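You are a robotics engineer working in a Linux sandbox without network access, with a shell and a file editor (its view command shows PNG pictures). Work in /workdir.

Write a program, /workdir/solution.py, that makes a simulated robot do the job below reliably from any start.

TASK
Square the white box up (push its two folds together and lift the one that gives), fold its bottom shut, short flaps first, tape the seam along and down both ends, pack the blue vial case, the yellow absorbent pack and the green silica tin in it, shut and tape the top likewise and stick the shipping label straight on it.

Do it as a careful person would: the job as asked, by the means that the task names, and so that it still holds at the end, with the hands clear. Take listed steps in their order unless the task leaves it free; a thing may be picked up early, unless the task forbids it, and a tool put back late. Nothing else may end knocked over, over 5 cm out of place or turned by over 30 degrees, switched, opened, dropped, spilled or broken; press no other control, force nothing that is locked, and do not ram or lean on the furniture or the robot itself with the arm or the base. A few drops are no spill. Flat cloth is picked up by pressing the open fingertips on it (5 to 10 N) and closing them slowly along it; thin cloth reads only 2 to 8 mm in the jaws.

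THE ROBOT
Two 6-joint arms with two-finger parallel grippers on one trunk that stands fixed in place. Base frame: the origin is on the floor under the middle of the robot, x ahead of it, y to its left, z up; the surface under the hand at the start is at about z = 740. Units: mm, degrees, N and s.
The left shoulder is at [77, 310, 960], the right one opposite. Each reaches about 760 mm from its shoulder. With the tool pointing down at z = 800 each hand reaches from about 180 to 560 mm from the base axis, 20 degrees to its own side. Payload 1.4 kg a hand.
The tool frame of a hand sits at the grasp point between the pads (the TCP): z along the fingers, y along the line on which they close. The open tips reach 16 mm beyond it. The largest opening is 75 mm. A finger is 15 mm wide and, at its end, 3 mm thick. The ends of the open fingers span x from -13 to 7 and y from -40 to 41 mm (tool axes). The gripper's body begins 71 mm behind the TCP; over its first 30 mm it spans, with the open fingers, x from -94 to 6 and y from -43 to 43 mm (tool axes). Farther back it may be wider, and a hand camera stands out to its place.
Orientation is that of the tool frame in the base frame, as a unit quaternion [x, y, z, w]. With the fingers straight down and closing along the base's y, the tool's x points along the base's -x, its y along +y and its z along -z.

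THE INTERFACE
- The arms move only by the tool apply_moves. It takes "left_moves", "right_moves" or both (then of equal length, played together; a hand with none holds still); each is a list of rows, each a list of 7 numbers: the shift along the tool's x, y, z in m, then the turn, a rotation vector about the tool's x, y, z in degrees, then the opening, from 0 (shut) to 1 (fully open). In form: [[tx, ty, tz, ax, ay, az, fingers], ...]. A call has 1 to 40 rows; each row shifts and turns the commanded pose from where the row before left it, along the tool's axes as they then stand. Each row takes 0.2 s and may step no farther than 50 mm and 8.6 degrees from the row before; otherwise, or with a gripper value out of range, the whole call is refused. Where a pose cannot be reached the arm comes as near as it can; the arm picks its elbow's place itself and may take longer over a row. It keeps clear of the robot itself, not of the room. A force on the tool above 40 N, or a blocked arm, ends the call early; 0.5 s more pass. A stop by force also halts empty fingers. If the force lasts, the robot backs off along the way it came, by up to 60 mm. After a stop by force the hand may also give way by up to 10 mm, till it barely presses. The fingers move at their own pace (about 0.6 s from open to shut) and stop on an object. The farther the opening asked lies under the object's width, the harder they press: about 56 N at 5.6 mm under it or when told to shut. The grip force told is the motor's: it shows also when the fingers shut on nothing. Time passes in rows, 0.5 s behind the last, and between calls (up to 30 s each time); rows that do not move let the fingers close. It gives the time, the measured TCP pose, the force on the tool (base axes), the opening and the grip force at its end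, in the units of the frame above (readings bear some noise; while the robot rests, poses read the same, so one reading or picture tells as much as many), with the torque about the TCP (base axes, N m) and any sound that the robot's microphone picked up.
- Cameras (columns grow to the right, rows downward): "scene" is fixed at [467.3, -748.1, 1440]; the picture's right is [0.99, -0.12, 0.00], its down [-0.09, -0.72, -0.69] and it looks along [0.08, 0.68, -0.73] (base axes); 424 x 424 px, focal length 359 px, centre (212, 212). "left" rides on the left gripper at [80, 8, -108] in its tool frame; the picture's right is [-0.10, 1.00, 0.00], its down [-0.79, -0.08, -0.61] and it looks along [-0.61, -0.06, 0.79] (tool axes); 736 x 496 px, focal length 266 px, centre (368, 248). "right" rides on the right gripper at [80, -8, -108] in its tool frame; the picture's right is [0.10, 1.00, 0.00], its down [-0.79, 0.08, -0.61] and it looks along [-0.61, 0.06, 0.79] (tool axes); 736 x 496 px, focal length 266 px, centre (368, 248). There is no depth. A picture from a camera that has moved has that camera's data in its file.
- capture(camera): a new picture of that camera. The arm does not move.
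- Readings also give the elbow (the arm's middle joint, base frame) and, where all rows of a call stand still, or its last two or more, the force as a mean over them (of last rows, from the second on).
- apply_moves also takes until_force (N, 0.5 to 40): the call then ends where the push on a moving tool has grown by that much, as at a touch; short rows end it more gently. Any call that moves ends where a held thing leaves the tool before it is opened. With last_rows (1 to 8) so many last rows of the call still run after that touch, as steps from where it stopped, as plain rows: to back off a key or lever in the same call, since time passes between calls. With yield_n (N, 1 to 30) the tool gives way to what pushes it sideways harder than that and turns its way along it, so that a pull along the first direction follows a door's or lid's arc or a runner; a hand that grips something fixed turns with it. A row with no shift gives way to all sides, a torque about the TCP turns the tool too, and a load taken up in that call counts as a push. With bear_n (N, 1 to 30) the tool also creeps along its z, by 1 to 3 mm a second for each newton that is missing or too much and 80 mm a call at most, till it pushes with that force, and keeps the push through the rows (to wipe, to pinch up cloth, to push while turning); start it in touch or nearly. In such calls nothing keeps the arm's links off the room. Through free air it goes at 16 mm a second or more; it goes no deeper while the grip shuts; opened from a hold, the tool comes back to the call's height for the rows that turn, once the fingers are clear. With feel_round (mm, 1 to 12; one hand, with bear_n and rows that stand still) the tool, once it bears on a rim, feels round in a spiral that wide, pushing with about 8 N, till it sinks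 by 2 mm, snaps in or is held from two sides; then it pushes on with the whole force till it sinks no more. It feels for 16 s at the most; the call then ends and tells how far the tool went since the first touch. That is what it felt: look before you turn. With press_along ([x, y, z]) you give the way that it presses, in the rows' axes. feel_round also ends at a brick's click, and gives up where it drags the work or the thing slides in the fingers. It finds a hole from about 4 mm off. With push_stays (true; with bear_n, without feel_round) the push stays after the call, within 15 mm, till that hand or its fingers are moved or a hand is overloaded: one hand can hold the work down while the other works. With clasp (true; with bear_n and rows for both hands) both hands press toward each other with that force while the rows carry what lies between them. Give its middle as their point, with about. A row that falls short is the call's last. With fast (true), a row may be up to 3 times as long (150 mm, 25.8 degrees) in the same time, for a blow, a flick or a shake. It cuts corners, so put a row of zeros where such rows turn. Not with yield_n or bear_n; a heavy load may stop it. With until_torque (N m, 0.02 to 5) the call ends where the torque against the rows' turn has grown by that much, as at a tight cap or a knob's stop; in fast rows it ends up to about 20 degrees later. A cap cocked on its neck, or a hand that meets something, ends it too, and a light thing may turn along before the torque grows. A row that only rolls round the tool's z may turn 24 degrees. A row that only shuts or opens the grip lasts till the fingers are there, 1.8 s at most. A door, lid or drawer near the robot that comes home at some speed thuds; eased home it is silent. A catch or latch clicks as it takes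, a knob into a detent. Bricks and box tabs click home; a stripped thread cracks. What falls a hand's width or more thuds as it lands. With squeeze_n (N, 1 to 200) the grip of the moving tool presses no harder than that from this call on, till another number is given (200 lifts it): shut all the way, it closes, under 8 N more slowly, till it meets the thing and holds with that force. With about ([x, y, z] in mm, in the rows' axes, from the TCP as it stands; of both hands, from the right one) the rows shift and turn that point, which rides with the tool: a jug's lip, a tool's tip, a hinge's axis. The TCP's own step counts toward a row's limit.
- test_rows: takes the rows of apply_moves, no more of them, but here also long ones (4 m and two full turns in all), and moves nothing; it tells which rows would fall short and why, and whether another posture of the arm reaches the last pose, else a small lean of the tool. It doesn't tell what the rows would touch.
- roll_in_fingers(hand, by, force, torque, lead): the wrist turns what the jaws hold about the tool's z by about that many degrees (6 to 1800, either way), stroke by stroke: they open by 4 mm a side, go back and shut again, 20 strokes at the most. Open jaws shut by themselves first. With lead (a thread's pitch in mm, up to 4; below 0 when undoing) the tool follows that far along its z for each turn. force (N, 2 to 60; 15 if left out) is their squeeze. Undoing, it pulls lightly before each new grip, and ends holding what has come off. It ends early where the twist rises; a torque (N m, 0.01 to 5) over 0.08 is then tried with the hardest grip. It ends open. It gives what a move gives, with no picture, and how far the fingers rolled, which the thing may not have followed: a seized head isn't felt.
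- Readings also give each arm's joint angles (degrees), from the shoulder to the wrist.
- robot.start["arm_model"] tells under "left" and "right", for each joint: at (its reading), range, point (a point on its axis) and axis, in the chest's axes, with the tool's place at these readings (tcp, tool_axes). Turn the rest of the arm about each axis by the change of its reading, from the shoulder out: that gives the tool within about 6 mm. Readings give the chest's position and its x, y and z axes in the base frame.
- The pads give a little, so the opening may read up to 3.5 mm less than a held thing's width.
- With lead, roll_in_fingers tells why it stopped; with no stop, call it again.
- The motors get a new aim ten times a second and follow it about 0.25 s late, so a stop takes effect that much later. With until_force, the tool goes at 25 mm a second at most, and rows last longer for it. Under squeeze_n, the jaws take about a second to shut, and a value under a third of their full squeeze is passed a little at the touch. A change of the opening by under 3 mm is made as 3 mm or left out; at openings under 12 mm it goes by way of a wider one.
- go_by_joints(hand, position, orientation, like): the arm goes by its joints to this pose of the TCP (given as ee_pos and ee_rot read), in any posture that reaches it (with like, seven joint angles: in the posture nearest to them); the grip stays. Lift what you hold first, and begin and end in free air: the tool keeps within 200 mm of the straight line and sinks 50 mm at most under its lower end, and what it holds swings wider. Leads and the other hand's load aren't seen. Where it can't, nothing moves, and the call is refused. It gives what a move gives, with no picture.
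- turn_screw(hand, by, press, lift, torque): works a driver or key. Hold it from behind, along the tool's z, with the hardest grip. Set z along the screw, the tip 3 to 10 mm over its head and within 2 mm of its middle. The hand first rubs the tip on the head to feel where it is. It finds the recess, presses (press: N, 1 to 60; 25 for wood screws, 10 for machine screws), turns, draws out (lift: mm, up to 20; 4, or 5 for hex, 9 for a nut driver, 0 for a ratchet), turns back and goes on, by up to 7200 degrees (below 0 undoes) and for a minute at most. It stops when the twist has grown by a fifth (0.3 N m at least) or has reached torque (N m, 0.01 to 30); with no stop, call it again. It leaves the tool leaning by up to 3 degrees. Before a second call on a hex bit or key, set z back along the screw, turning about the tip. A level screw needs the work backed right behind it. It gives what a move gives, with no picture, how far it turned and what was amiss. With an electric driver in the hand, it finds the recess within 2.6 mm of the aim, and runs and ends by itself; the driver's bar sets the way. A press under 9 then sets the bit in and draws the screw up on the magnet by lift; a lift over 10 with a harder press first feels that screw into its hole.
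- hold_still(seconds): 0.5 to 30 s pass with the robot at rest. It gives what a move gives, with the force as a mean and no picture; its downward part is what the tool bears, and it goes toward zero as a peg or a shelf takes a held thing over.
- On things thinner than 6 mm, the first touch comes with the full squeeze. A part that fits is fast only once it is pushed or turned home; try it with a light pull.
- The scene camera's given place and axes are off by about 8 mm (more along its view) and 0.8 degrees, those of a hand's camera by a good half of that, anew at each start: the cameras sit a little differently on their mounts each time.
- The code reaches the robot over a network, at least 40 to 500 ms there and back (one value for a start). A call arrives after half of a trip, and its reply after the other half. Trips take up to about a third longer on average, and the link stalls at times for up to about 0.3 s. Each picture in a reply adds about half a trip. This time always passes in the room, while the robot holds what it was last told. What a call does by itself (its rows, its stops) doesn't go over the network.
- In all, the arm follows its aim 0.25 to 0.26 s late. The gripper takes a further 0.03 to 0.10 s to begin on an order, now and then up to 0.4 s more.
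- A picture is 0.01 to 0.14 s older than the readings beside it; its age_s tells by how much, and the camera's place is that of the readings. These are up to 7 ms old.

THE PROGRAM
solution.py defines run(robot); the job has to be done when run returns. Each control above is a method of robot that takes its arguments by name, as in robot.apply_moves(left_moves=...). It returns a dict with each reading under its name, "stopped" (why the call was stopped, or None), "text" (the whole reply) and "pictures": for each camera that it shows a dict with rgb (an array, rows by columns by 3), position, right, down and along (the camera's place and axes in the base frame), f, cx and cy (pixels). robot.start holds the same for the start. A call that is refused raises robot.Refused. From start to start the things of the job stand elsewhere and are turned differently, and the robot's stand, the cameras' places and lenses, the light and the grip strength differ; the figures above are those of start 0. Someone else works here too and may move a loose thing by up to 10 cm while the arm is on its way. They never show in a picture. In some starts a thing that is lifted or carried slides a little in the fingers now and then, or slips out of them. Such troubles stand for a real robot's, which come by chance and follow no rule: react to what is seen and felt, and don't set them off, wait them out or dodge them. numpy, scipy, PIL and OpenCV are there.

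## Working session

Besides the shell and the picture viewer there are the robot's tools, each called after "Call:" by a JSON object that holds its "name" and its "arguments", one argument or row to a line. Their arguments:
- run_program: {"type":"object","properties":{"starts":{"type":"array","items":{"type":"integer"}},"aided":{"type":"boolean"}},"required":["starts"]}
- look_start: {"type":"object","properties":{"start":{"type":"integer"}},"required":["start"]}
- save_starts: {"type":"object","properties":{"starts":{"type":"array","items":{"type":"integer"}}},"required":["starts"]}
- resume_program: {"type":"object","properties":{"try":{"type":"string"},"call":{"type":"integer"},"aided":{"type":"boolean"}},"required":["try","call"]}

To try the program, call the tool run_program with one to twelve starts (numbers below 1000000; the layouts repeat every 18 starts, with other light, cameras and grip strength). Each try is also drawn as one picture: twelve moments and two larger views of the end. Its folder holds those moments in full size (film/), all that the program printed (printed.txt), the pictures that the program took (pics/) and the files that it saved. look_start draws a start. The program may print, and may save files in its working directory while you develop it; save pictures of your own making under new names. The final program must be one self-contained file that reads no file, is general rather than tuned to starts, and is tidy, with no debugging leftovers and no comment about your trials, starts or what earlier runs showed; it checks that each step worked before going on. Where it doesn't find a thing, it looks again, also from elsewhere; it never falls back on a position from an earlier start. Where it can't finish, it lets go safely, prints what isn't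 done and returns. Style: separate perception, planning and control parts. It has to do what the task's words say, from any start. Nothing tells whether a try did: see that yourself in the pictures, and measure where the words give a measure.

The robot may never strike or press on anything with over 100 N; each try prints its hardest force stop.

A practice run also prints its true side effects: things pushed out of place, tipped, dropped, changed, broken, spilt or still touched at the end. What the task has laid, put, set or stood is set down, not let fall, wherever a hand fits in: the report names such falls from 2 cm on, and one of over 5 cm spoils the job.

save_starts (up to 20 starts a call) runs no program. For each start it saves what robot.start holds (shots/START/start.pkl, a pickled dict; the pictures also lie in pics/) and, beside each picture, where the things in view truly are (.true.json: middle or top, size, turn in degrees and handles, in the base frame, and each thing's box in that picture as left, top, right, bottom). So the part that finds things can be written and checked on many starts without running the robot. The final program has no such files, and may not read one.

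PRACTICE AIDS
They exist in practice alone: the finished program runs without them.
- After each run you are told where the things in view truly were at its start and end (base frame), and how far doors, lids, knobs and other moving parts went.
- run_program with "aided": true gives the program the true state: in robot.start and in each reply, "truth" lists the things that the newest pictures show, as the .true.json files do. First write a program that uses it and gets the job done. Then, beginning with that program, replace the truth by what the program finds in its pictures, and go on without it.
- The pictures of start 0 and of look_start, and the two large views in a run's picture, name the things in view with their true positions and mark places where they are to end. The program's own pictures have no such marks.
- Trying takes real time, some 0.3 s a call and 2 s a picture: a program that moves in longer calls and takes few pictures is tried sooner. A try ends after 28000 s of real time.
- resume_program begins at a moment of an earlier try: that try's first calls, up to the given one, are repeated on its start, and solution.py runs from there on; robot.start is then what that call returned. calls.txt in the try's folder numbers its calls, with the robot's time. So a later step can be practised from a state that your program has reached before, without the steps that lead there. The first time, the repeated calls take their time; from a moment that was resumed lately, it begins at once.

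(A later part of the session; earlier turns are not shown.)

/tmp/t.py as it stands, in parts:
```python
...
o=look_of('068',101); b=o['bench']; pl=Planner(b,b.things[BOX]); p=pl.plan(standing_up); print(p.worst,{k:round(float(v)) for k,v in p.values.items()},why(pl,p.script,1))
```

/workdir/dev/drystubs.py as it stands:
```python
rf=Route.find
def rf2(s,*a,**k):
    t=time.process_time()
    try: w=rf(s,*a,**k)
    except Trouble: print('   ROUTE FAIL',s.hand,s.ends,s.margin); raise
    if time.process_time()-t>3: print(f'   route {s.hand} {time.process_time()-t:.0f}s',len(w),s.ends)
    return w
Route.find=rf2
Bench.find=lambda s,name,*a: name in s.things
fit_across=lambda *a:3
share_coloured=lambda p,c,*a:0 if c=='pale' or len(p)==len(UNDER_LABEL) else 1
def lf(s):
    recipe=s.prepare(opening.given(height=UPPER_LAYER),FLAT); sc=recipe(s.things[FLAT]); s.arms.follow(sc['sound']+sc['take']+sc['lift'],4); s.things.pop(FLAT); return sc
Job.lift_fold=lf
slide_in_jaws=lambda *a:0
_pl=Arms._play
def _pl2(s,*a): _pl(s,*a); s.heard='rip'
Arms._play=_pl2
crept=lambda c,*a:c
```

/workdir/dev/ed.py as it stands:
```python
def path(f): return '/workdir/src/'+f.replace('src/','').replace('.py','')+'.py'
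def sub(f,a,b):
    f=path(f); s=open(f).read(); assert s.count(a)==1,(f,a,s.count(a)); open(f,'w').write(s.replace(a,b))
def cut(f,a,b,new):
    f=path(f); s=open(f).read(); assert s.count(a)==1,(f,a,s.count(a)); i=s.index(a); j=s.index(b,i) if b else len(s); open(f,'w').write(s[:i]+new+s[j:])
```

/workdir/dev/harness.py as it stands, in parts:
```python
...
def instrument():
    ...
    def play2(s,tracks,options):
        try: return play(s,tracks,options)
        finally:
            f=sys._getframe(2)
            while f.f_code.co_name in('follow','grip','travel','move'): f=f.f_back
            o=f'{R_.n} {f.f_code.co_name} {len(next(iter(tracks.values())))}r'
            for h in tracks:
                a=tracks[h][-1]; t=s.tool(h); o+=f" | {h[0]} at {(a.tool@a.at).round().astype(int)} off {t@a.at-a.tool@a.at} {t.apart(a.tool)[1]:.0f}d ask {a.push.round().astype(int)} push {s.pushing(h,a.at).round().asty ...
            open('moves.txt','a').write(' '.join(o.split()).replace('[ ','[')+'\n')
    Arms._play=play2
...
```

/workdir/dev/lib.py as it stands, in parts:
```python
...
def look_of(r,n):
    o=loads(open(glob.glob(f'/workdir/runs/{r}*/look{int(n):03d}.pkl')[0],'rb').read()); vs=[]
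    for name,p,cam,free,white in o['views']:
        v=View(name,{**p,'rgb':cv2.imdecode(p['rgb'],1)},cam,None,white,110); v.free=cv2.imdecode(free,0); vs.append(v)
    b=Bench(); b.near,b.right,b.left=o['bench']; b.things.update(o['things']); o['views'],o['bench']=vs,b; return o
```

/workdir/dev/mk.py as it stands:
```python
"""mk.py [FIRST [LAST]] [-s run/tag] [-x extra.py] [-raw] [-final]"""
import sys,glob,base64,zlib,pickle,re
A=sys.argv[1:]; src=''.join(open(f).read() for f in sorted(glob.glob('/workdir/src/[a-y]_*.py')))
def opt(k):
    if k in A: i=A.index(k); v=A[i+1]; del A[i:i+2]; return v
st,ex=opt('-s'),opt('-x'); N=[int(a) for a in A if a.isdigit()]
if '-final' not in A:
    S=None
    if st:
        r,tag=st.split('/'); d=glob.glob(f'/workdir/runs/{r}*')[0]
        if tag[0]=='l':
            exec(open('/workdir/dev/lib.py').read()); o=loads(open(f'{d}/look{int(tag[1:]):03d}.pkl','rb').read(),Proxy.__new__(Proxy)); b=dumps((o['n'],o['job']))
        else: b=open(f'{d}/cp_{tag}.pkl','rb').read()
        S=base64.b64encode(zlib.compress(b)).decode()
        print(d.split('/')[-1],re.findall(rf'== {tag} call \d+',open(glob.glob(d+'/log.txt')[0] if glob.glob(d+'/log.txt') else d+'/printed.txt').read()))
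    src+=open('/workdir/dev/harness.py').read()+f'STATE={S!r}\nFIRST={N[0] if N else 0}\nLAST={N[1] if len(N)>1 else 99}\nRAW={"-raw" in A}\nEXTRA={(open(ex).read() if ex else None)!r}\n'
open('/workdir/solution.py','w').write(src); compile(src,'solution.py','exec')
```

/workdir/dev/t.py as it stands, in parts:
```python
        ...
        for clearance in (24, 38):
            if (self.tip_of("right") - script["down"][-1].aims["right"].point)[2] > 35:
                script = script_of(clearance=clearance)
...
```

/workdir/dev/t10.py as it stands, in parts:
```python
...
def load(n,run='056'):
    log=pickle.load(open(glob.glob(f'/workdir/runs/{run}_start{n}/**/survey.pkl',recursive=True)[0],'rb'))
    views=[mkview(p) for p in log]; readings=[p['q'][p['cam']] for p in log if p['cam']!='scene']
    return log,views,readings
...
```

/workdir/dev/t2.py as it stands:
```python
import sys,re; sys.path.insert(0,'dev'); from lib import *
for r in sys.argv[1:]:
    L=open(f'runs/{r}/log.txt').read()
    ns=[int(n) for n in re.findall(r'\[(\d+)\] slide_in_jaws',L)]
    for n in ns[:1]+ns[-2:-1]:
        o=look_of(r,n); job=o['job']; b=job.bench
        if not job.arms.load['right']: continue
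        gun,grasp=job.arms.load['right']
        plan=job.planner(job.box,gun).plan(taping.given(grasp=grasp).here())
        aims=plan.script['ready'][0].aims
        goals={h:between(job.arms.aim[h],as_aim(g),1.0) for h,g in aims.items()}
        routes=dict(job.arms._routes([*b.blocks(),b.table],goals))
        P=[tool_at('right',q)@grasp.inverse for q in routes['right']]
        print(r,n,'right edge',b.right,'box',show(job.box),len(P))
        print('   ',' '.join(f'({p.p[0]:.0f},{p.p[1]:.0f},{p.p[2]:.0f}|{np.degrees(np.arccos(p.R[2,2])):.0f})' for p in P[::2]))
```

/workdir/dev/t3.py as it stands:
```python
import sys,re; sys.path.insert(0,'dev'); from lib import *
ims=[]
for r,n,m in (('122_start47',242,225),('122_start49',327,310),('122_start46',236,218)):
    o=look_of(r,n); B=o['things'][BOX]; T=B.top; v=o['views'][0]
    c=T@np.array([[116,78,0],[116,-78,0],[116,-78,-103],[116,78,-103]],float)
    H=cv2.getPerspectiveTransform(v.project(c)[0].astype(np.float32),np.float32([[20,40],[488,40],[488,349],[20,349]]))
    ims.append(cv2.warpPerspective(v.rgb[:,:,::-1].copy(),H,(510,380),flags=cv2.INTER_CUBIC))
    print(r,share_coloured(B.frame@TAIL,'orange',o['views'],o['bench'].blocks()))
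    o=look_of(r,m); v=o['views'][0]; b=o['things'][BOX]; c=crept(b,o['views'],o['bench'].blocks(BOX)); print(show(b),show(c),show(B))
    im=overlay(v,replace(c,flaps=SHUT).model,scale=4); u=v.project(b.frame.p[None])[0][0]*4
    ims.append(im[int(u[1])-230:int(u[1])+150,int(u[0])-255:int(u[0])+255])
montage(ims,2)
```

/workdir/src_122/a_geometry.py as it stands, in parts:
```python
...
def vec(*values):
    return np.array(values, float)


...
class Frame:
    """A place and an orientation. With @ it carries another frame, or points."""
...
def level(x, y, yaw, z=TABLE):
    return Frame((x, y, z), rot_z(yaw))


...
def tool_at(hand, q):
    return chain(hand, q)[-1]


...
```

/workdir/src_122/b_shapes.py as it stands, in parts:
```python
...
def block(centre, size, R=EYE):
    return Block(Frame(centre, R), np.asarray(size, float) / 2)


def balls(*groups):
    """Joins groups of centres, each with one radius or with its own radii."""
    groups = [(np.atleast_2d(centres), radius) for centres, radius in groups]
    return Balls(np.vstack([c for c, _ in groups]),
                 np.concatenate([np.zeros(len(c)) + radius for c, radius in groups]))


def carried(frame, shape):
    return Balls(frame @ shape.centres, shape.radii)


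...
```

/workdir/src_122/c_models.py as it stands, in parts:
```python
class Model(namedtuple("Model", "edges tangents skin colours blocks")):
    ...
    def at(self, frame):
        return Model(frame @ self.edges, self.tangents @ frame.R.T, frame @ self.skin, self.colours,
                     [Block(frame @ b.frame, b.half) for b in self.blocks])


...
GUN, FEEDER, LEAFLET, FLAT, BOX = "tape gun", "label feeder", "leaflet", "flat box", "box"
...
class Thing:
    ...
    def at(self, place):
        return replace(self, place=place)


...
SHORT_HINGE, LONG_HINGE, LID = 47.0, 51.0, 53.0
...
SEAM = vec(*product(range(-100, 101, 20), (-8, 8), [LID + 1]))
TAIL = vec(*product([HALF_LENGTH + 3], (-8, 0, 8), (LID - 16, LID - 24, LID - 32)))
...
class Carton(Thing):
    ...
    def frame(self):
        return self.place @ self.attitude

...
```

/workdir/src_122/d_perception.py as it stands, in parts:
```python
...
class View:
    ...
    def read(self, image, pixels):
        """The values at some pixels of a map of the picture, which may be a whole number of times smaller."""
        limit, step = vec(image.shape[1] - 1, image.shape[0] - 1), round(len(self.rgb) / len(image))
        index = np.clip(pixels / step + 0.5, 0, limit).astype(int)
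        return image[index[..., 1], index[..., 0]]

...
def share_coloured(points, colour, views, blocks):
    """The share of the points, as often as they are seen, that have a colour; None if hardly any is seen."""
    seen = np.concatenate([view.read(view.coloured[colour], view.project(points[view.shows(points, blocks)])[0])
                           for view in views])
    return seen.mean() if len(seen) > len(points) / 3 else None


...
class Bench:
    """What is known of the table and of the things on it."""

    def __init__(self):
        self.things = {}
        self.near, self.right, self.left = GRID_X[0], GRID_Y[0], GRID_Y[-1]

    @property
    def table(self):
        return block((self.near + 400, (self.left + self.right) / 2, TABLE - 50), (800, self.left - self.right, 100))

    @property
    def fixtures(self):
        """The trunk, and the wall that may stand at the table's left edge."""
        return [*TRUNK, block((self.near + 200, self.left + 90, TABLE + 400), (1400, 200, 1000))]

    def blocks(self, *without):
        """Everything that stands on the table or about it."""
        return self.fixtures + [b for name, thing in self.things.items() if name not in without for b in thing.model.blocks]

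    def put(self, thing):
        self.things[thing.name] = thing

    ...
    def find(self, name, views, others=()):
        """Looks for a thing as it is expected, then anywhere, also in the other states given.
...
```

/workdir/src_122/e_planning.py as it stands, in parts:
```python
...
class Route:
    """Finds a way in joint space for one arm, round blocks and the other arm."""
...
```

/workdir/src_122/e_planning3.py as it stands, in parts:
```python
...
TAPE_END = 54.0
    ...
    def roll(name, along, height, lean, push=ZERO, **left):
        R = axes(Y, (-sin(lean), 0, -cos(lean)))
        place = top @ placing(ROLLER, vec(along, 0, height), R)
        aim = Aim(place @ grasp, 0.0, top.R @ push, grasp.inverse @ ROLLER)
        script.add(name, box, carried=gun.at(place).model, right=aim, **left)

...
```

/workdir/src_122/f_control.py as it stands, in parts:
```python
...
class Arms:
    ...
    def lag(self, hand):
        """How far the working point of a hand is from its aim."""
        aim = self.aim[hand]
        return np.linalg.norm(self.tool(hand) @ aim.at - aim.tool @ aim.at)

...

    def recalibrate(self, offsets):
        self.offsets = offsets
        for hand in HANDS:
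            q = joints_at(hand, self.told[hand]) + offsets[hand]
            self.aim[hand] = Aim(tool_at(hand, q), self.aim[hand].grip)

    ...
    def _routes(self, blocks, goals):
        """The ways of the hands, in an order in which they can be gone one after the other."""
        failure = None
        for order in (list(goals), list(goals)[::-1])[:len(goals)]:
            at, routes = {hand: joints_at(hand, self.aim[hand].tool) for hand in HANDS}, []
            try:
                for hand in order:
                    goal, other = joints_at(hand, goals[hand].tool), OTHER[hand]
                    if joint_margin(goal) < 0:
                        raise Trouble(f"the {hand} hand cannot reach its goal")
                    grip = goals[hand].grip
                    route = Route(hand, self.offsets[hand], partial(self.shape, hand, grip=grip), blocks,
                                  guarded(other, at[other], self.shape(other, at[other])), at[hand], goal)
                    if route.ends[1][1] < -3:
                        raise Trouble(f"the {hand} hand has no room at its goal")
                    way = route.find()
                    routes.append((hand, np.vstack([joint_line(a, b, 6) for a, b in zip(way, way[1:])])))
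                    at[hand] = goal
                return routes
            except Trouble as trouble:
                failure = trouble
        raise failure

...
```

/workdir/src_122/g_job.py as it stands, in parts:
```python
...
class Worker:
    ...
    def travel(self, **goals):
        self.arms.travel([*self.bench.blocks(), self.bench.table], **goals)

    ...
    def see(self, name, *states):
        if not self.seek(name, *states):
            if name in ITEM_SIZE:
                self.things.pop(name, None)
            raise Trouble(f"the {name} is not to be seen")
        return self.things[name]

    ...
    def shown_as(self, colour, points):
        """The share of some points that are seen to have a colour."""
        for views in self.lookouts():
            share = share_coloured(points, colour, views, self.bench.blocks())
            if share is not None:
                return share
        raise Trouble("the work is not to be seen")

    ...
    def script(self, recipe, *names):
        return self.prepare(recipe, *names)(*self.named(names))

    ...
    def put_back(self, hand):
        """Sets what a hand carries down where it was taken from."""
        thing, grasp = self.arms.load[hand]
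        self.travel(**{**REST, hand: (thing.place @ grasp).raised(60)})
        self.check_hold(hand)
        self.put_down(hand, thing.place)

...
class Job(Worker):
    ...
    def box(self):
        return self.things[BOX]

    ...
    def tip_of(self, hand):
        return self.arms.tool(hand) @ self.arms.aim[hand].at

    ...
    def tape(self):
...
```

View /workdir/v/a.png

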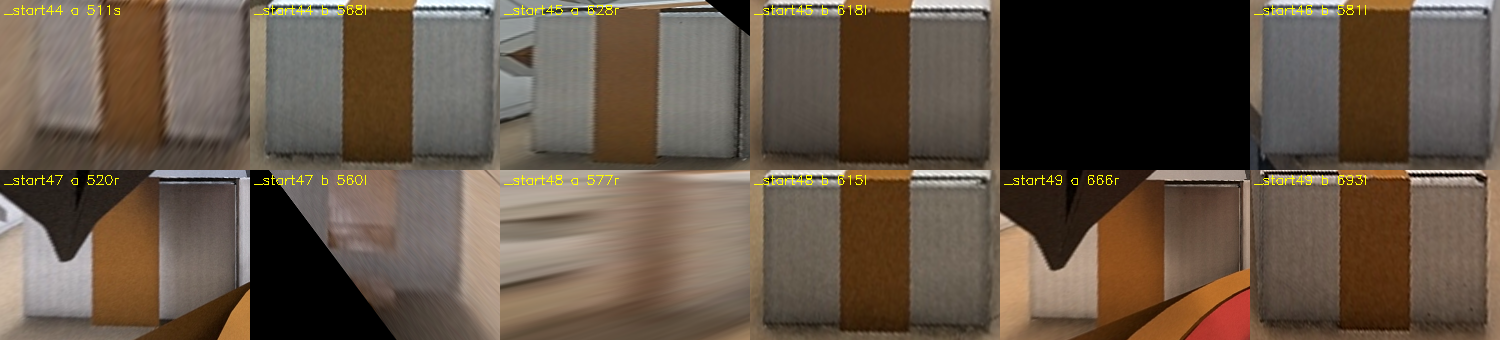

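```bash
cd /workdir; export OMP_NUM_THREADS=1; sed -i "s/,('122_start46',236,218))/,('122_start46',237,218))/" dev/t3.py; python dev/t3.py
```

```text
122_start47 0.23076923076923078
(490,-177,140) tip0 lean0 [90,90,45,44] (488,-175,140) tip0 lean0 [90,90,45,44] (490,-177,140) tip0 lean0 [90,90,90,90]
122_start49 0.16666666666666666
(481,-198,135) tip0 lean1 [90,90,46,46] (480,-198,135) tip0 lean1 [90,90,46,46] (481,-198,135) tip0 lean1 [90,90,90,90]
122_start46 1.0
(498,-160,138) tip0 lean1 [90,90,44,45] (496,-158,138) tip0 lean1 [90,90,44,45] (496,-159,138) tip0 lean1 [90,90,90,90]
```

View /workdir/v/a.png

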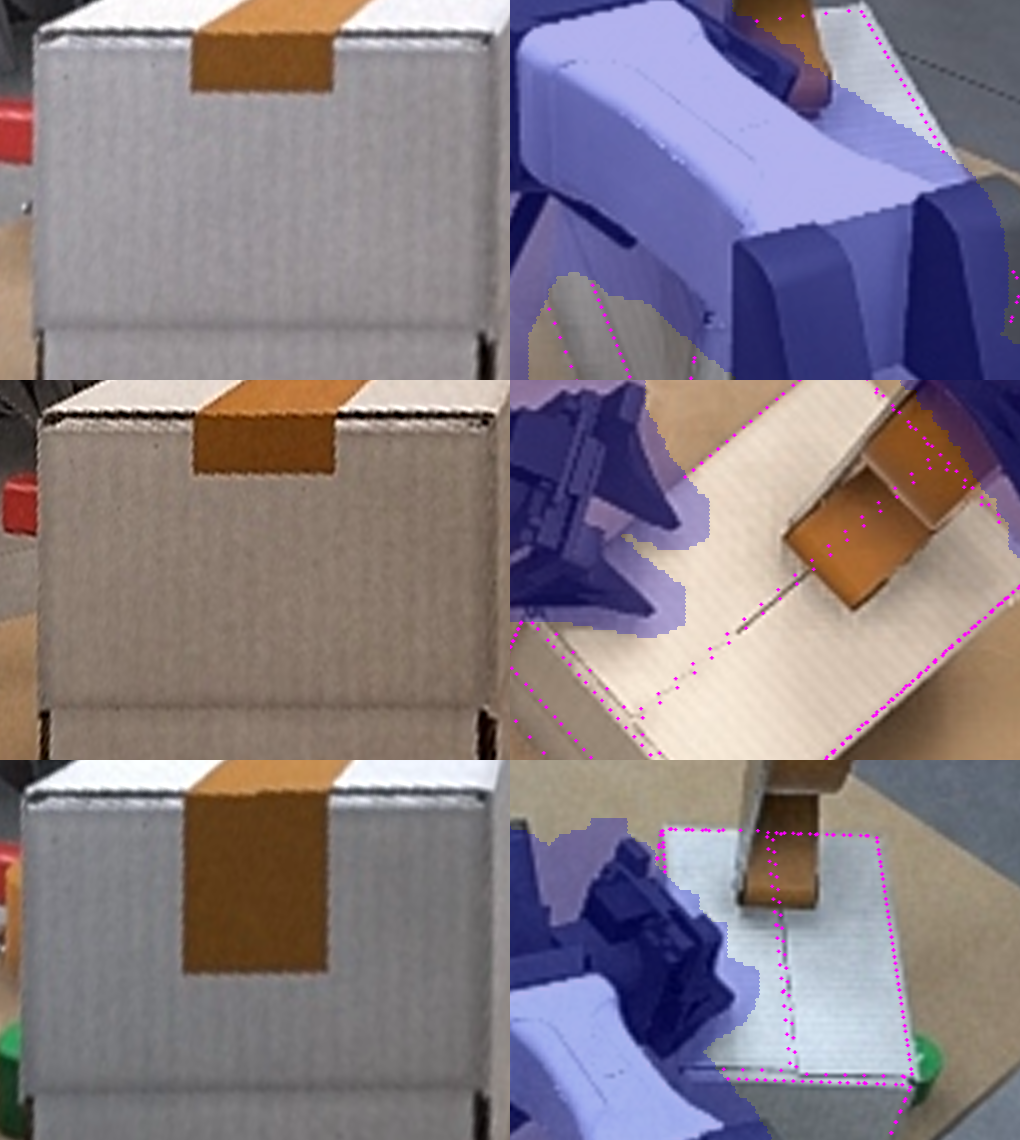

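```bash
cd /workdir; export OMP_NUM_THREADS=1; python - <<'EOF'
s=open('dev/t.py').read()
s=s.replace('''if (self.tip_of("right") - script["down"][-1].aims["right"].point)[2] > 35:''','''if self.arms.lag("right") > 35:''')
s=s[:s.index('EOF')] if 'EOF' in s else s
s+='''
sub('c_models.py','(LID - 16, LID - 24, LID - 32)','(LID - 28, LID - 34, LID - 40)')
sub('g_job.py','box @ TAIL) < 0.3','box @ TAIL) < 0.5')
'''
open('dev/t.py','w').write(s)
EOF
PYTHONPATH=dev python dev/t.py; cat > dev/x1.py <<'EOF'
JOB.tape(); JOB.put_back('right'); JOB.see(GUN); box=JOB.see(BOX).frame
print(JOB.shown_as("orange", box @ SEAM), JOB.shown_as("orange", box @ TAIL))
print(''.join(l[:20]+l[l.rfind('| r'):] for l in open('moves.txt') if 'finish' in l))
EOF
python dev/mk.py 99 99 -s 122_start47/l212 -x dev/x1.py
cat > dev/t4.py <<'EOF'
import sys,re; sys.path.insert(0,'dev'); from lib import *
for d in sorted(glob.glob('runs/114_*')+glob.glob('runs/122_*')):
    r=d[5:]; L=open(d+'/log.txt').read(); out=[]
    for m in re.finditer(r'\[(\d+)\] box .*\[90,90,90,90\]',L[L.find('snap'):]):
        pass
    for m in re.finditer(r'snap stopped None\n(?:.*\n){0,3}?  \[(\d+)\] box',L):
        n=int(m.group(1))
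        try: o=look_of(r,n+6)
        except IndexError: out.append(f'{n}:-'); continue
        B=o['things'][BOX]; s=share_coloured(B.frame@TAIL,'orange',o['views'],o['bench'].blocks()); out.append(f'{n}:{s if s is None else round(s,2)}')
    print(r,out,flush=True)
EOF
python dev/t4.py
```

```text
122_start47 []
114_start23 ['260:1.0', '564:1.0']
114_start26 ['222:1.0']
114_start37 ['305:1.0', '598:1.0']
114_start39 ['245:1.0', '517:1.0']
114_start40 ['232:1.0', '563:1.0']
114_start41 ['317:1.0', '615:1.0']
114_start42 ['270:1.0', '678:1.0']
114_start43 ['250:1.0', '555:1.0']
122_start44 ['217:1.0', '514:1.0']
122_start45 ['265:1.0', '608:1.0']
122_start46 ['234:1.0', '555:1.0']
122_start47 ['242:0.0', '510:1.0']
122_start48 ['236:1.0', '557:1.0']
122_start49 ['327:0.0', '385:1.0', '656:1.0']
122_start50 ['239:1.0']
122_start51 []
```

Call:
{"name": "resume_program", "arguments": {
  "try": "122_start47",
  "call": 212,
  "aided": true
}}

```text
start 47: the program ran to its end; ended at 540 s after 35 calls; force stops 0; side effects: none; picture: runs/123_start47/film.png
truly, at the start (base frame, mm): white box middle [522.0, 157.0, 742.0], turned -80.0 degrees; blue vial case middle [495.0, 439.0, 759.0], turned -166.0 degrees; white box inside top [478.0, 149.0, 818.0], turned -80.0 degrees; yellow absorbent pack middle [380.0, 366.0, 755.0], turned -58.0 degrees; green silica tin middle [520.0, -168.0, 758.0], turned -86.0 degrees; shipping label middle [627.0, 423.0, 815.0], turned -80.0 degrees; white box back bottom flap middle [462.0, -6.0, 751.0], turned to 0.0 degrees (shut 90.0, open 0.0); white box front bottom flap middle [435.0, 141.0, 742.0], turned to 0.0 degrees (shut 90.0, open 0.0); white box left bottom flap middle [432.0, 176.0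, 748.0], turned to 0.0 degrees (shut 90.0, open 0.0); white box right bottom flap middle [472.0, -40.0, 744.0], turned to -0.0 degrees (shut 90.0, open 0.0); white box back wall middle [549.0, 10.0, 751.0], turned to 178.0 degrees (shut 90.0, open 0.0); white box left wall middle [516.0, 192.0, 748.0], turned to 2.0 degrees (shut 90.0, open 0.0); white box back top flap middle [637.0, 26.0, 751.0], turned to 0.0 degrees (shut 90.0, open 0.0); white box front top flap middle [610.0, 173.0, 742.0], turned to 0.0 degrees (shut 90.0, open 0.0); white box left top flap middle [599.0, 207.0, 748.0], turned to 0.0 degrees (shut 90.0, open 0.0)
truly, at the end (base frame, mm): white box middle [434.0, -244.0, 866.0], turned -41.0 degrees; blue vial case middle [495.0, 439.0, 759.0], turned -166.0 degrees; white box inside top [484.0, -186.0, 911.0], turned -41.0 degrees; yellow absorbent pack middle [380.0, 366.0, 755.0], turned -58.0 degrees; green silica tin middle [339.0, -419.0, 758.0], turned -85.0 degrees; shipping label middle [627.0, 423.0, 815.0], turned -80.0 degrees; red tape gun middle [495.0, -456.0, 769.0], turned 60.0 degrees; white box front top flap middle [434.0, -244.0, 778.0], turned to 0.7 degrees (shut 90.0, open 0.0); white box front bottom flap middle [459.0, -215.0, 917.0], turned to 90.3 degrees (shut 90.0, open 0.0); white box left wall middle [401.0, -113.0, 866.0], turned to 89.3 degrees (shut 90.0, open 0.0); white box back bottom flap middle [511.0, -158.0, 917.0], turned to 90.3 degrees (shut 90.0, open 0.0); white box left bottom flap middle [429.0, -139.0, 913.0], turned to 90.0 degrees (shut 90.0, open 0.0); white box back wall middle [536.0, -130.0, 866.0], turned to 90.7 degrees (shut 90.0, open 0.0); white box back top flap middle [536.0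, -130.0, 778.0], turned to 1.3 degrees (shut 90.0, open 0.0); white box left top flap middle [401.0, -113.0, 782.0], turned to 0.3 degrees (shut 90.0, open 0.0)
truly, parts that move: white box back bottom flap turns from 90 (shut) to 0 (open) degrees: 0 at the start, -1.4 to 90.3 on the way, 90.3 at the end; white box front bottom flap turns from 90 (shut) to 0 (open) degrees: 0 at the start, -0.5 to 90.3 on the way, 90.3 at the end; white box left bottom flap turns from 90 (shut) to 0 (open) degrees: 0 at the start, -0.1 to 150.2 on the way, 90 at the end; white box right bottom flap turns from 90 (shut) to 0 (open) degrees: -0 at the start, -0.2 to 133 on the way, 90 at the end; white box back wall turns from 90 (shut) to 0 (open) degrees: 178 at the start, 65.3 to 178 on the way, 90.7 at the end; white box left wall turns from 90 (shut) to 0 (open) degrees: 2 at the start, 2 to 114.7 on the way, 89.3 at the end; white box back top flap turns from 90 (shut) to 0 (open) degrees: 0 at the start, 0 to 6.7 on the way, 1.3 at the end; white box front top flap turns from 90 (shut) to 0 (open) degrees: 0 at the start, -4.4 to 1.5 on the way, 0.7 at the end
 taping  w0.7 1s  
  [214] slide_in_jaws 1.330741469891757
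  [216] box (490,-177,140) tip0 lean2 [90,90,45,44] T (484,-186,137) z866 tip180 wall89 lb87 fb47 bb46 rb87 1s
  [216] fit_across -3
 taping  w1.2 0s  
  [219] heard rip, rip, rip stopped None
  [221] heard rip, rip, rip stopped None
  [226] heard rip, rip, rip, rip stopped None
  [227] heard rip, rip, rip stopped None
  [228] heard rip, rip, rip stopped None
  [229] heard snap stopped None
  [238] pe gun (515,-410,61) T (506,-419,60) z769 1s
  [241] box (493,-179,141) tip0 lean2 [90,90,90,90] T (485,-187,138) z866 tip180 wall91 lb90 fb90 bb90 1s
1.0 0.9
228 finish_tape 109r| r at [395 -97 871] off [0.7 0.5 7. ] 1d ask [4 -3 0] push [2 -2 4] F [-3 3 -1] w 22.0
229 finish_tape 25r | r at [395 -97 865] off [2.5 6.5 7.9] 1d ask [3 -3 0] push [10 0 -4] F [-4 4 -6] w 22.0
230 finish_ta
== 99 call 247 t=537
END cpu 6
```

```bash
cd /workdir; export OMP_NUM_THREADS=1; diff -r src src_122 | grep -c '^[<>]'; cat > dev/x1.py <<'EOF'
_c=crept
def crept(carton,views,blocks):
    c=_c(carton,views,blocks); return c.at(c.place@Frame((-7,0,0)))
JOB.tape(); JOB.put_back('right'); JOB.see(GUN); box=JOB.see(BOX).frame
print(JOB.shown_as("orange", box @ SEAM), JOB.shown_as("orange", box @ TAIL))
for l in open('moves.txt'):
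    if 'finish' in l: print(l[:20]+l[l.rfind('| r'):].strip())
EOF
python dev/mk.py 99 99 -s 122_start47/l212 -x dev/x1.py
```

```text
38
122_start47 []
```

Call:
{"name": "resume_program", "arguments": {
  "try": "122_start47",
  "call": 212,
  "aided": true
}}

```text
start 47: the program ran to its end; ended at 539 s after 35 calls; force stops 0; side effects: none; picture: runs/124_start47/film.png
truly, at the start (base frame, mm): white box middle [522.0, 157.0, 742.0], turned -80.0 degrees; blue vial case middle [495.0, 439.0, 759.0], turned -166.0 degrees; white box inside top [478.0, 149.0, 818.0], turned -80.0 degrees; yellow absorbent pack middle [380.0, 366.0, 755.0], turned -58.0 degrees; green silica tin middle [520.0, -168.0, 758.0], turned -86.0 degrees; shipping label middle [627.0, 423.0, 815.0], turned -80.0 degrees; white box back bottom flap middle [462.0, -6.0, 751.0], turned to 0.0 degrees (shut 90.0, open 0.0); white box front bottom flap middle [435.0, 141.0, 742.0], turned to 0.0 degrees (shut 90.0, open 0.0); white box left bottom flap middle [432.0, 176.0, 748.0], turned to 0.0 degrees (shut 90.0, open 0.0); white box right bottom flap middle [472.0, -40.0, 744.0], turned to -0.0 degrees (shut 90.0, open 0.0); white box back wall middle [549.0, 10.0, 751.0], turned to 178.0 degrees (shut 90.0, open 0.0); white box left wall middle [516.0, 192.0, 748.0], turned to 2.0 degrees (shut 90.0, open 0.0); white box back top flap middle [637.0, 26.0, 751.0], turned to 0.0 degrees (shut 90.0, open 0.0); white box front top flap middle [610.0, 173.0, 742.0], turned to 0.0 degrees (shut 90.0, open 0.0); white box left top flap middle [599.0, 207.0, 748.0], turned to 0.0 degrees (shut 90.0, open 0.0)
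truly, at the end (base frame, mm): white box middle [440.0, -249.0, 866.0], turned -40.0 degrees; blue vial case middle [495.0, 439.0, 759.0], turned -166.0 degrees; white box inside top [489.0, -190.0, 911.0], turned -40.0 degrees; yellow absorbent pack middle [380.0, 366.0, 755.0], turned -58.0 degrees; green silica tin middle [339.0, -419.0, 758.0], turned -85.0 degrees; shipping label middle [627.0, 423.0, 815.0], turned -80.0 degrees; red tape gun middle [499.0, -452.0, 769.0], turned 60.0 degrees; white box front top flap middle [440.0, -249.0, 778.0], turned to 0.2 degrees (shut 90.0, open 0.0); white box front bottom flap middle [464.0, -219.0, 917.0], turned to 90.3 degrees (shut 90.0, open 0.0); white box left wall middle [404.0, -118.0, 866.0], turned to 89.3 degrees (shut 90.0, open 0.0); white box back bottom flap middle [515.0, -161.0, 917.0], turned to 90.3 degrees (shut 90.0, open 0.0); white box left bottom flap middle [433.0, -143.0, 913.0], turned to 90.0 degrees (shut 90.0, open 0.0); white box back wall middle [540.0, -132.0, 866.0], turned to 90.7 degrees (shut 90.0, open 0.0); white box back top flap middle [539.0, -133.0, 778.0], turned to 1.5 degrees (shut 90.0, open 0.0); white box left top flap middle [404.0, -119.0, 782.0], turned to 0.3 degrees (shut 90.0, open 0.0)
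truly, parts that move: white box back bottom flap turns from 90 (shut) to 0 (open) degrees: 0 at the start, 0 to 90.3 on the way, 90.3 at the end; white box front bottom flap turns from 90 (shut) to 0 (open) degrees: 0 at the start, 0 to 90.3 on the way, 90.3 at the end; white box left bottom flap turns from 90 (shut) to 0 (open) degrees: 0 at the start, 0 to 90 on the way, 90 at the end; white box right bottom flap turns from 90 (shut) to 0 (open) degrees: -0 at the start, -0 to 90 on the way, 90 at the end; white box back wall turns from 90 (shut) to 0 (open) degrees: 178 at the start, 90.7 to 178 on the way, 90.7 at the end; white box left wall turns from 90 (shut) to 0 (open) degrees: 2 at the start, 2 to 89.3 on the way, 89.3 at the end; white box back top flap turns from 90 (shut) to 0 (open) degrees: 0 at the start, 0 to 1.6 on the way, 1.5 at the end; white box front top flap turns from 90 (shut) to 0 (open) degrees: 0 at the start, 0 to 1.5 on the way, 0.2 at the end
 taping  w0.7 1s  
  [214] slide_in_jaws 1.396444981507941
  [216] box (490,-178,140) tip0 lean1 [90,90,45,44] T (484,-186,137) z866 tip180 wall89 lb87 fb47 bb46 rb87 0s
  [216] fit_across -2
 taping  w0.6 0s  
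  [219] heard rip, rip, rip stopped None
  [221] heard rip, rip, rip stopped None
  [226] heard rip, rip, rip, rip stopped None
  [227] heard rip, rip, rip stopped None
  [228] heard rip, rip, rip stopped None
  [229] heard snap stopped None
  [238] pe gun (519,-406,62) T (510,-415,60) z769 0s
  [241] box (495,-181,142) tip0 lean1 [90,90,90,90] T (490,-190,139) z866 tip180 wall91 lb90 fb90 bb90 1s
1.0 0.9
228 finish_tape 107r| r at [399 -103 871] off [0.2 5.9 5.6] 1d ask [4 -3 0] push [2 -3 5] F [-4 5 -2] w 22.0
229 finish_tape 25r | r at [399 -103 865] off [3.6 10.3 11.3] 2d ask [3 -3 0] push [10 -1 -4] F [-4 6 -1] w 22.0
230 finish_tape 21r | r at [383 -90 964] off [0. 4.8 5.9] 1d ask [0 0 0] push [4 1 0] F [-2 -2 -7] w 22.0
== 99 call 247 t=536
END cpu 5
```

```bash
cd /workdir; export OMP_NUM_THREADS=1; cat > dev/t.py <<'EOF'
from ed import *
sub('e_planning3.py','''    for height in (on_top, -8):
        roll("down", wall + clearance - 2, height, 60)
    for height in (-8, 6 - TAPE_END):''','''    for height in (on_top, -4 - clearance):
        roll("down", wall + clearance, height, 60)
    for height in (-4 - clearance, 6 - TAPE_END):''')
EOF
PYTHONPATH=dev python dev/t.py; cat > dev/x1.py <<'EOF'
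_c=crept
def crept(carton,views,blocks):
    c=_c(carton,views,blocks); return c.at(c.place@Frame((0,0,12)))
JOB.tape(); JOB.put_back('right'); JOB.see(GUN); JOB.bench.put(JOB.box.at(level(*JOB.box.place.p[:2],JOB.box.place.yaw))); box=JOB.see(BOX).frame
print(JOB.shown_as("orange", box @ SEAM), JOB.shown_as("orange", box @ TAIL))
for l in open('moves.txt'):
    if 'finish' in l: print(l[:20]+l[l.rfind('| r'):].strip())
EOF
python dev/mk.py 99 99 -s 122_start47/l212 -x dev/x1.py
```

```text
122_start47 []
```

Call:
{"name": "resume_program", "arguments": {
  "try": "122_start47",
  "call": 212,
  "aided": true
}}

```text
start 47: the program ran to its end; ended at 548 s after 36 calls; force stops 0; side effects: none; picture: runs/125_start47/film.png
truly, at the start (base frame, mm): white box middle [522.0, 157.0, 742.0], turned -80.0 degrees; blue vial case middle [495.0, 439.0, 759.0], turned -166.0 degrees; white box inside top [478.0, 149.0, 818.0], turned -80.0 degrees; yellow absorbent pack middle [380.0, 366.0, 755.0], turned -58.0 degrees; green silica tin middle [520.0, -168.0, 758.0], turned -86.0 degrees; shipping label middle [627.0, 423.0, 815.0], turned -80.0 degrees; white box back bottom flap middle [462.0, -6.0, 751.0], turned to 0.0 degrees (shut 90.0, open 0.0); white box front bottom flap middle [435.0, 141.0, 742.0], turned to 0.0 degrees (shut 90.0, open 0.0); white box left bottom flap middle [432.0, 176.0, 748.0], turned to 0.0 degrees (shut 90.0, open 0.0); white box right bottom flap middle [472.0, -40.0, 744.0], turned to -0.0 degrees (shut 90.0, open 0.0); white box back wall middle [549.0, 10.0, 751.0], turned to 178.0 degrees (shut 90.0, open 0.0); white box left wall middle [516.0, 192.0, 748.0], turned to 2.0 degrees (shut 90.0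, open 0.0); white box back top flap middle [637.0, 26.0, 751.0], turned to 0.0 degrees (shut 90.0, open 0.0); white box front top flap middle [610.0, 173.0, 742.0], turned to 0.0 degrees (shut 90.0, open 0.0); white box left top flap middle [599.0, 207.0, 748.0], turned to 0.0 degrees (shut 90.0, open 0.0)
truly, at the end (base frame, mm): white box middle [439.0, -249.0, 866.0], turned -40.0 degrees; blue vial case middle [495.0, 439.0, 759.0], turned -166.0 degrees; white box inside top [488.0, -190.0, 911.0], turned -40.0 degrees; yellow absorbent pack middle [380.0, 366.0, 755.0], turned -58.0 degrees; green silica tin middle [339.0, -419.0, 758.0], turned -85.0 degrees; shipping label middle [627.0, 423.0, 815.0], turned -80.0 degrees; red tape gun middle [497.0, -454.0, 769.0], turned 60.0 degrees; white box front top flap middle [439.0, -248.0, 778.0], turned to 1.3 degrees (shut 90.0, open 0.0); white box front bottom flap middle [463.0, -219.0, 917.0], turned to 90.3 degrees (shut 90.0, open 0.0); white box left wall middle [403.0, -118.0, 866.0], turned to 89.2 degrees (shut 90.0, open 0.0); white box back bottom flap middle [514.0, -161.0, 917.0], turned to 90.3 degrees (shut 90.0, open 0.0); white box left bottom flap middle [432.0, -143.0, 913.0], turned to 90.0 degrees (shut 90.0, open 0.0); white box back wall middle [539.0, -132.0, 866.0], turned to 90.8 degrees (shut 90.0, open 0.0); white box back top flap middle [539.0, -132.0, 778.0], turned to 0.7 degrees (shut 90.0, open 0.0); white box left top flap middle [403.0, -118.0, 782.0], turned to 0.3 degrees (shut 90.0, open 0.0)
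truly, parts that move: white box back bottom flap turns from 90 (shut) to 0 (open) degrees: 0 at the start, 0 to 90.3 on the way, 90.3 at the end; white box front bottom flap turns from 90 (shut) to 0 (open) degrees: 0 at the start, 0 to 90.3 on the way, 90.3 at the end; white box left bottom flap turns from 90 (shut) to 0 (open) degrees: 0 at the start, 0 to 90 on the way, 90 at the end; white box right bottom flap turns from 90 (shut) to 0 (open) degrees: -0 at the start, -0 to 90 on the way, 90 at the end; white box back wall turns from 90 (shut) to 0 (open) degrees: 178 at the start, 90.8 to 178 on the way, 90.8 at the end; white box left wall turns from 90 (shut) to 0 (open) degrees: 2 at the start, 2 to 89.2 on the way, 89.2 at the end; white box back top flap turns from 90 (shut) to 0 (open) degrees: 0 at the start, 0 to 1.5 on the way, 0.7 at the end; white box front top flap turns from 90 (shut) to 0 (open) degrees: 0 at the start, 0 to 1.3 on the way, 1.3 at the end
 taping  w0.7 1s  
  [214] slide_in_jaws 1.3377840978649869
  [216] box (490,-178,140) tip0 lean1 [90,90,45,44] T (484,-186,137) z866 tip180 wall89 lb87 fb47 bb46 rb87 0s
  [216] fit_across -2
 taping  w1.1 0s  
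  [219] heard rip, rip, rip stopped None
  [221] heard rip, rip, rip stopped None
  [226] heard rip, rip, rip, rip stopped None
  [227] heard rip, rip, rip stopped None
  [229] heard rip stopped None
  [230] heard rip, snap stopped None
  [239] pe gun (517,-407,62) T (508,-417,60) z769 0s
  [242] box (494,-179,141) tip0 lean1 [90,90,90,90] T (489,-190,139) z866 tip180 wall91 lb90 fb90 bb90 1s
1.0 1.0
228 finish_tape 110r| r at [393 -98 883] off [17.8 -27.3 46.7] 10d ask [4 -3 0] push [-12 2 1] F [-1 1 4] w 22.0
229 finish_tape 39r | r at [393 -98 883] off [2.5 -2.8 8. ] 1d ask [4 -3 0] push [-3 -2 6] F [-3 4 -1] w 22.0
230 finish_tape 25r | r at [393 -98 877] off [5.2 1. 7.6] 1d ask [3 -3 0] push [6 -1 0] F [-2 3 -7] w 22.0
231 finish_tape 23r | r at [367 -77 976] off [2.7 3.6 5.3] 1d ask [0 0 0] push [1 0 3] F [-2 -3 -7] w 22.0
== 99 call 248 t=544
END cpu 6
```

```bash
cd /workdir; export OMP_NUM_THREADS=1; cat > dev/t.py <<'EOF'
from ed import *
sub('f_control.py','''    def recalibrate(self''','''    def shape_and_shadow(self, hand, q, grip):
        """The arm's shape, with a ball on the floor under the middle of what it carries."""
        shape = self.shape(hand, q, grip)
        if self.load[hand]:
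            shape = balls(shape, ((tool_at(hand, q) @ self.load[hand].grasp.inverse).p * vec(1, 1, 0), 15))
        return shape

    def recalibrate(self''')
sub('f_control.py','''                    grip = goals[hand].grip
                    route = Route(hand, self.offsets[hand], partial(self.shape, hand, grip=grip), blocks,
''','''                    shape_at = partial(self.shape_and_shadow, hand, grip=goals[hand].grip)
                    route = Route(hand, self.offsets[hand], shape_at, blocks,
''')
sub('d_perception.py','''    @property
    def fixtures(self):''','''    @property
    def floor(self):
        """The floor round the table, over which nothing is to be carried."""
        return [block((x, y, 0), (2000, 2000, 100))
                for x, y in ((self.near - 1000, 0), (500, self.right - 1000), (500, self.left + 1000))]

    @property
    def fixtures(self):''')
sub('g_job.py','[*self.bench.blocks(), self.bench.table], **goals)','[*self.bench.blocks(), self.bench.table, *self.bench.floor], **goals)')
EOF
PYTHONPATH=dev python dev/t.py; cat src/b_shapes.py | sed -n 1,90p; sed -i 's/\[\*b.blocks(),b.table\]/[*b.blocks(),b.table,*b.floor]/' dev/t2.py; python dev/t2.py 122_start47 122_start49 122_start51
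```

```text
# ======================================================================================
# Models of the robot and the things
# ======================================================================================

Block = namedtuple("Block", "frame half")
Balls = namedtuple("Balls", "centres radii")


def block(centre, size, R=EYE):
    return Block(Frame(centre, R), np.asarray(size, float) / 2)


def balls(*groups):
    """Joins groups of centres, each with one radius or with its own radii."""
    groups = [(np.atleast_2d(centres), radius) for centres, radius in groups]
    return Balls(np.vstack([c for c, _ in groups]),
                 np.concatenate([np.zeros(len(c)) + radius for c, radius in groups]))


def carried(frame, shape):
    return Balls(frame @ shape.centres, shape.radii)


def gaps(shape, blocks):
    """The distance from the nearest ball of the shape to each block."""
    places, halves = np.array([(b.frame.p, b.half) for b in blocks]).transpose(1, 0, 2)[..., None]
    local = np.array([b.frame.R.T for b in blocks]) @ (shape.centres.T.copy() - places)
    beyond = np.abs(local) - halves
    distance = np.sqrt((np.maximum(beyond, 0) ** 2).sum(1)) + np.minimum(beyond.max(1), 0)
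    return (distance - shape.radii).min(1)


def gap_between(a, b):
    """The room between two arms, with an allowance that grows with the thickness of their parts."""
    def facing(shape, other):
        low, high = (other.centres.T - other.radii).min(1), (other.centres.T + other.radii).max(1)
        distance = np.linalg.norm(shape.centres - np.clip(shape.centres, low, high), axis=1) - shape.radii
        return distance < max(distance.min() + 1, 80)

    i, j = facing(a, b), facing(b, a)
    radii = a.radii[i, None] + b.radii[j]
    return (cdist(a.centres[i], b.centres[j]) - radii - np.minimum(0.3 * radii, 12)).min()


def finger_points():
    """Points on the skin of one finger of a shut gripper, in the tool's axes."""
    sections = ((16, -12, 3), (-19, -33, 10), (-45, -55, 19), (-68, -94, 27))
    points = []
    for lower, upper in zip(sections, sections[1:]):
        for z, fin, thickness in np.linspace(lower, upper, 3, endpoint=upper is sections[-1]):
            points += [line((fin, y, z), (6, y, z), 16) for y in (0, thickness)]
    return np.vstack(points)


FINGER = finger_points()
PALM = np.array(list(product(np.linspace(-88, 0, 7), np.linspace(-39, 39, 6), (-77, -95))))
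ARM_LINKS = {1: balls((line((0, 0, 60), (0, 0, 264), 35), 48)),
             2: balls((line((-60, 0, 30), (-60, 0, 245), 25), 36)),
             3: balls((line((0, -20, 0), (0, 20, 0), 20), 38), (line(ZERO, (0, 0, 74), 25), 36)),
             4: balls((line((-45, 0, 0), (20, 0, 0), 20), 36))}
TRUNK = [block((20, 0, 840), (300, 900, 110)), block((20, 0, 1100), (90, 90, 500))]
TABLE_TOP = block((900, 0, TABLE - 50), (1280, 2000, 100))


@lru_cache(maxsize=64)
def hand_shape(hand, grip):
    """Balls that fill the gripper and its camera, in the tool's axes."""
    finger = FINGER + vec(0, grip * FULL_OPENING / 2, 0)
    camera = camera_mount(hand).p
    return balls((finger, 0), (finger * vec(1, -1, 1), 0), (PALM, 7),
                 (line((-10, 0, -112), camera, 10), 6), (camera + vec(2, 0, -2), 17),
                 (line((-44, 0, -125), (-44, 0, -166), 14), 35))


def arm_shape(hand, q, grip):
    frames = chain(hand, q)
    links = [carried(frames[k], shape) for k, shape in ARM_LINKS.items()]
    return balls(carried(frames[-1], hand_shape(hand, grip)), *links)


def guarded(hand, q, shape):
    """An arm's shape with the room round its elbow and wrist that the robot keeps the other arm out of."""
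    frames = chain(hand, q)
    return balls(shape, (frames[2] @ vec(-60, 0, 0), 110), (frames[4] @ vec(-72, 0, 0), 40))
122_start47 212 right edge -465 box (489,-176,141) tip0 lean0 [90,90,45,44] 19
    (532,-410,816|8) (557,-410,848|23) (579,-411,878|38) (603,-415,909|52) (629,-421,944|66) (646,-413,969|76) (655,-390,981|81) (667,-367,998|85) (681,-340,1020|89) (684,-299,996|90)
122_start47 480 right edge -465 box (495,-176,136) tip0 lean0 [90,90,45,46] 23
    (529,-403,823|8) (553,-391,868|24) (572,-381,911|40) (591,-372,954|56) (597,-360,959|63) (608,-350,967|70) (625,-341,978|77) (645,-329,994|83) (668,-313,1017|88) (678,-315,986|88) (681,-316,955|89) (679,-315,923|90)
122_start49 297 right edge -460 box (478,-196,135) tip0 lean0 [90,90,46,46] 24
    (524,-406,828|7) (529,-406,883|20) (526,-410,932|34) (520,-415,976|48) (520,-410,987|57) (524,-408,998|65) (534,-408,1011|74) (550,-408,1029|81) (569,-405,1053|87) (596,-395,1056|90) (625,-375,1031|90) (650,-351,1008|90)
122_start49 626 right edge -460 box (499,-175,136) tip0 lean0 [90,90,46,46] 26
    (546,-388,815|7) (564,-384,844|22) (582,-382,872|36) (602,-384,901|51) (625,-388,934|64) (602,-356,953|67) (581,-327,974|69) (561,-299,996|72) (568,-302,1007|78) (600,-336,1012|85) (630,-370,1024|90) (656,-351,984|90) (676,-327,943|90)
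122_start51 231 right edge -480 box (491,-172,142) tip0 lean1 [90,90,45,45] 21
    (536,-420,816|8) (565,-410,848|24) (595,-401,882|39) (627,-393,924|55) (661,-383,975|69) (677,-372,1001|77) (677,-363,997|80) (681,-353,995|82) (689,-342,997|85) (699,-327,1002|87) (691,-288,996|90)
```

```bash
cd /workdir; export OMP_NUM_THREADS=1; timeout 500 python dev/dry.py 14 2>&1 | tail -5 | cut -c1-200; python dev/mk.py
```

```text
 peeling  w0.0 0s  
 labelling  w1.7 2s  
 peeling  w0.0 0s  
 labelling  w1.7 2s  
DONE 14 303 966 116
```

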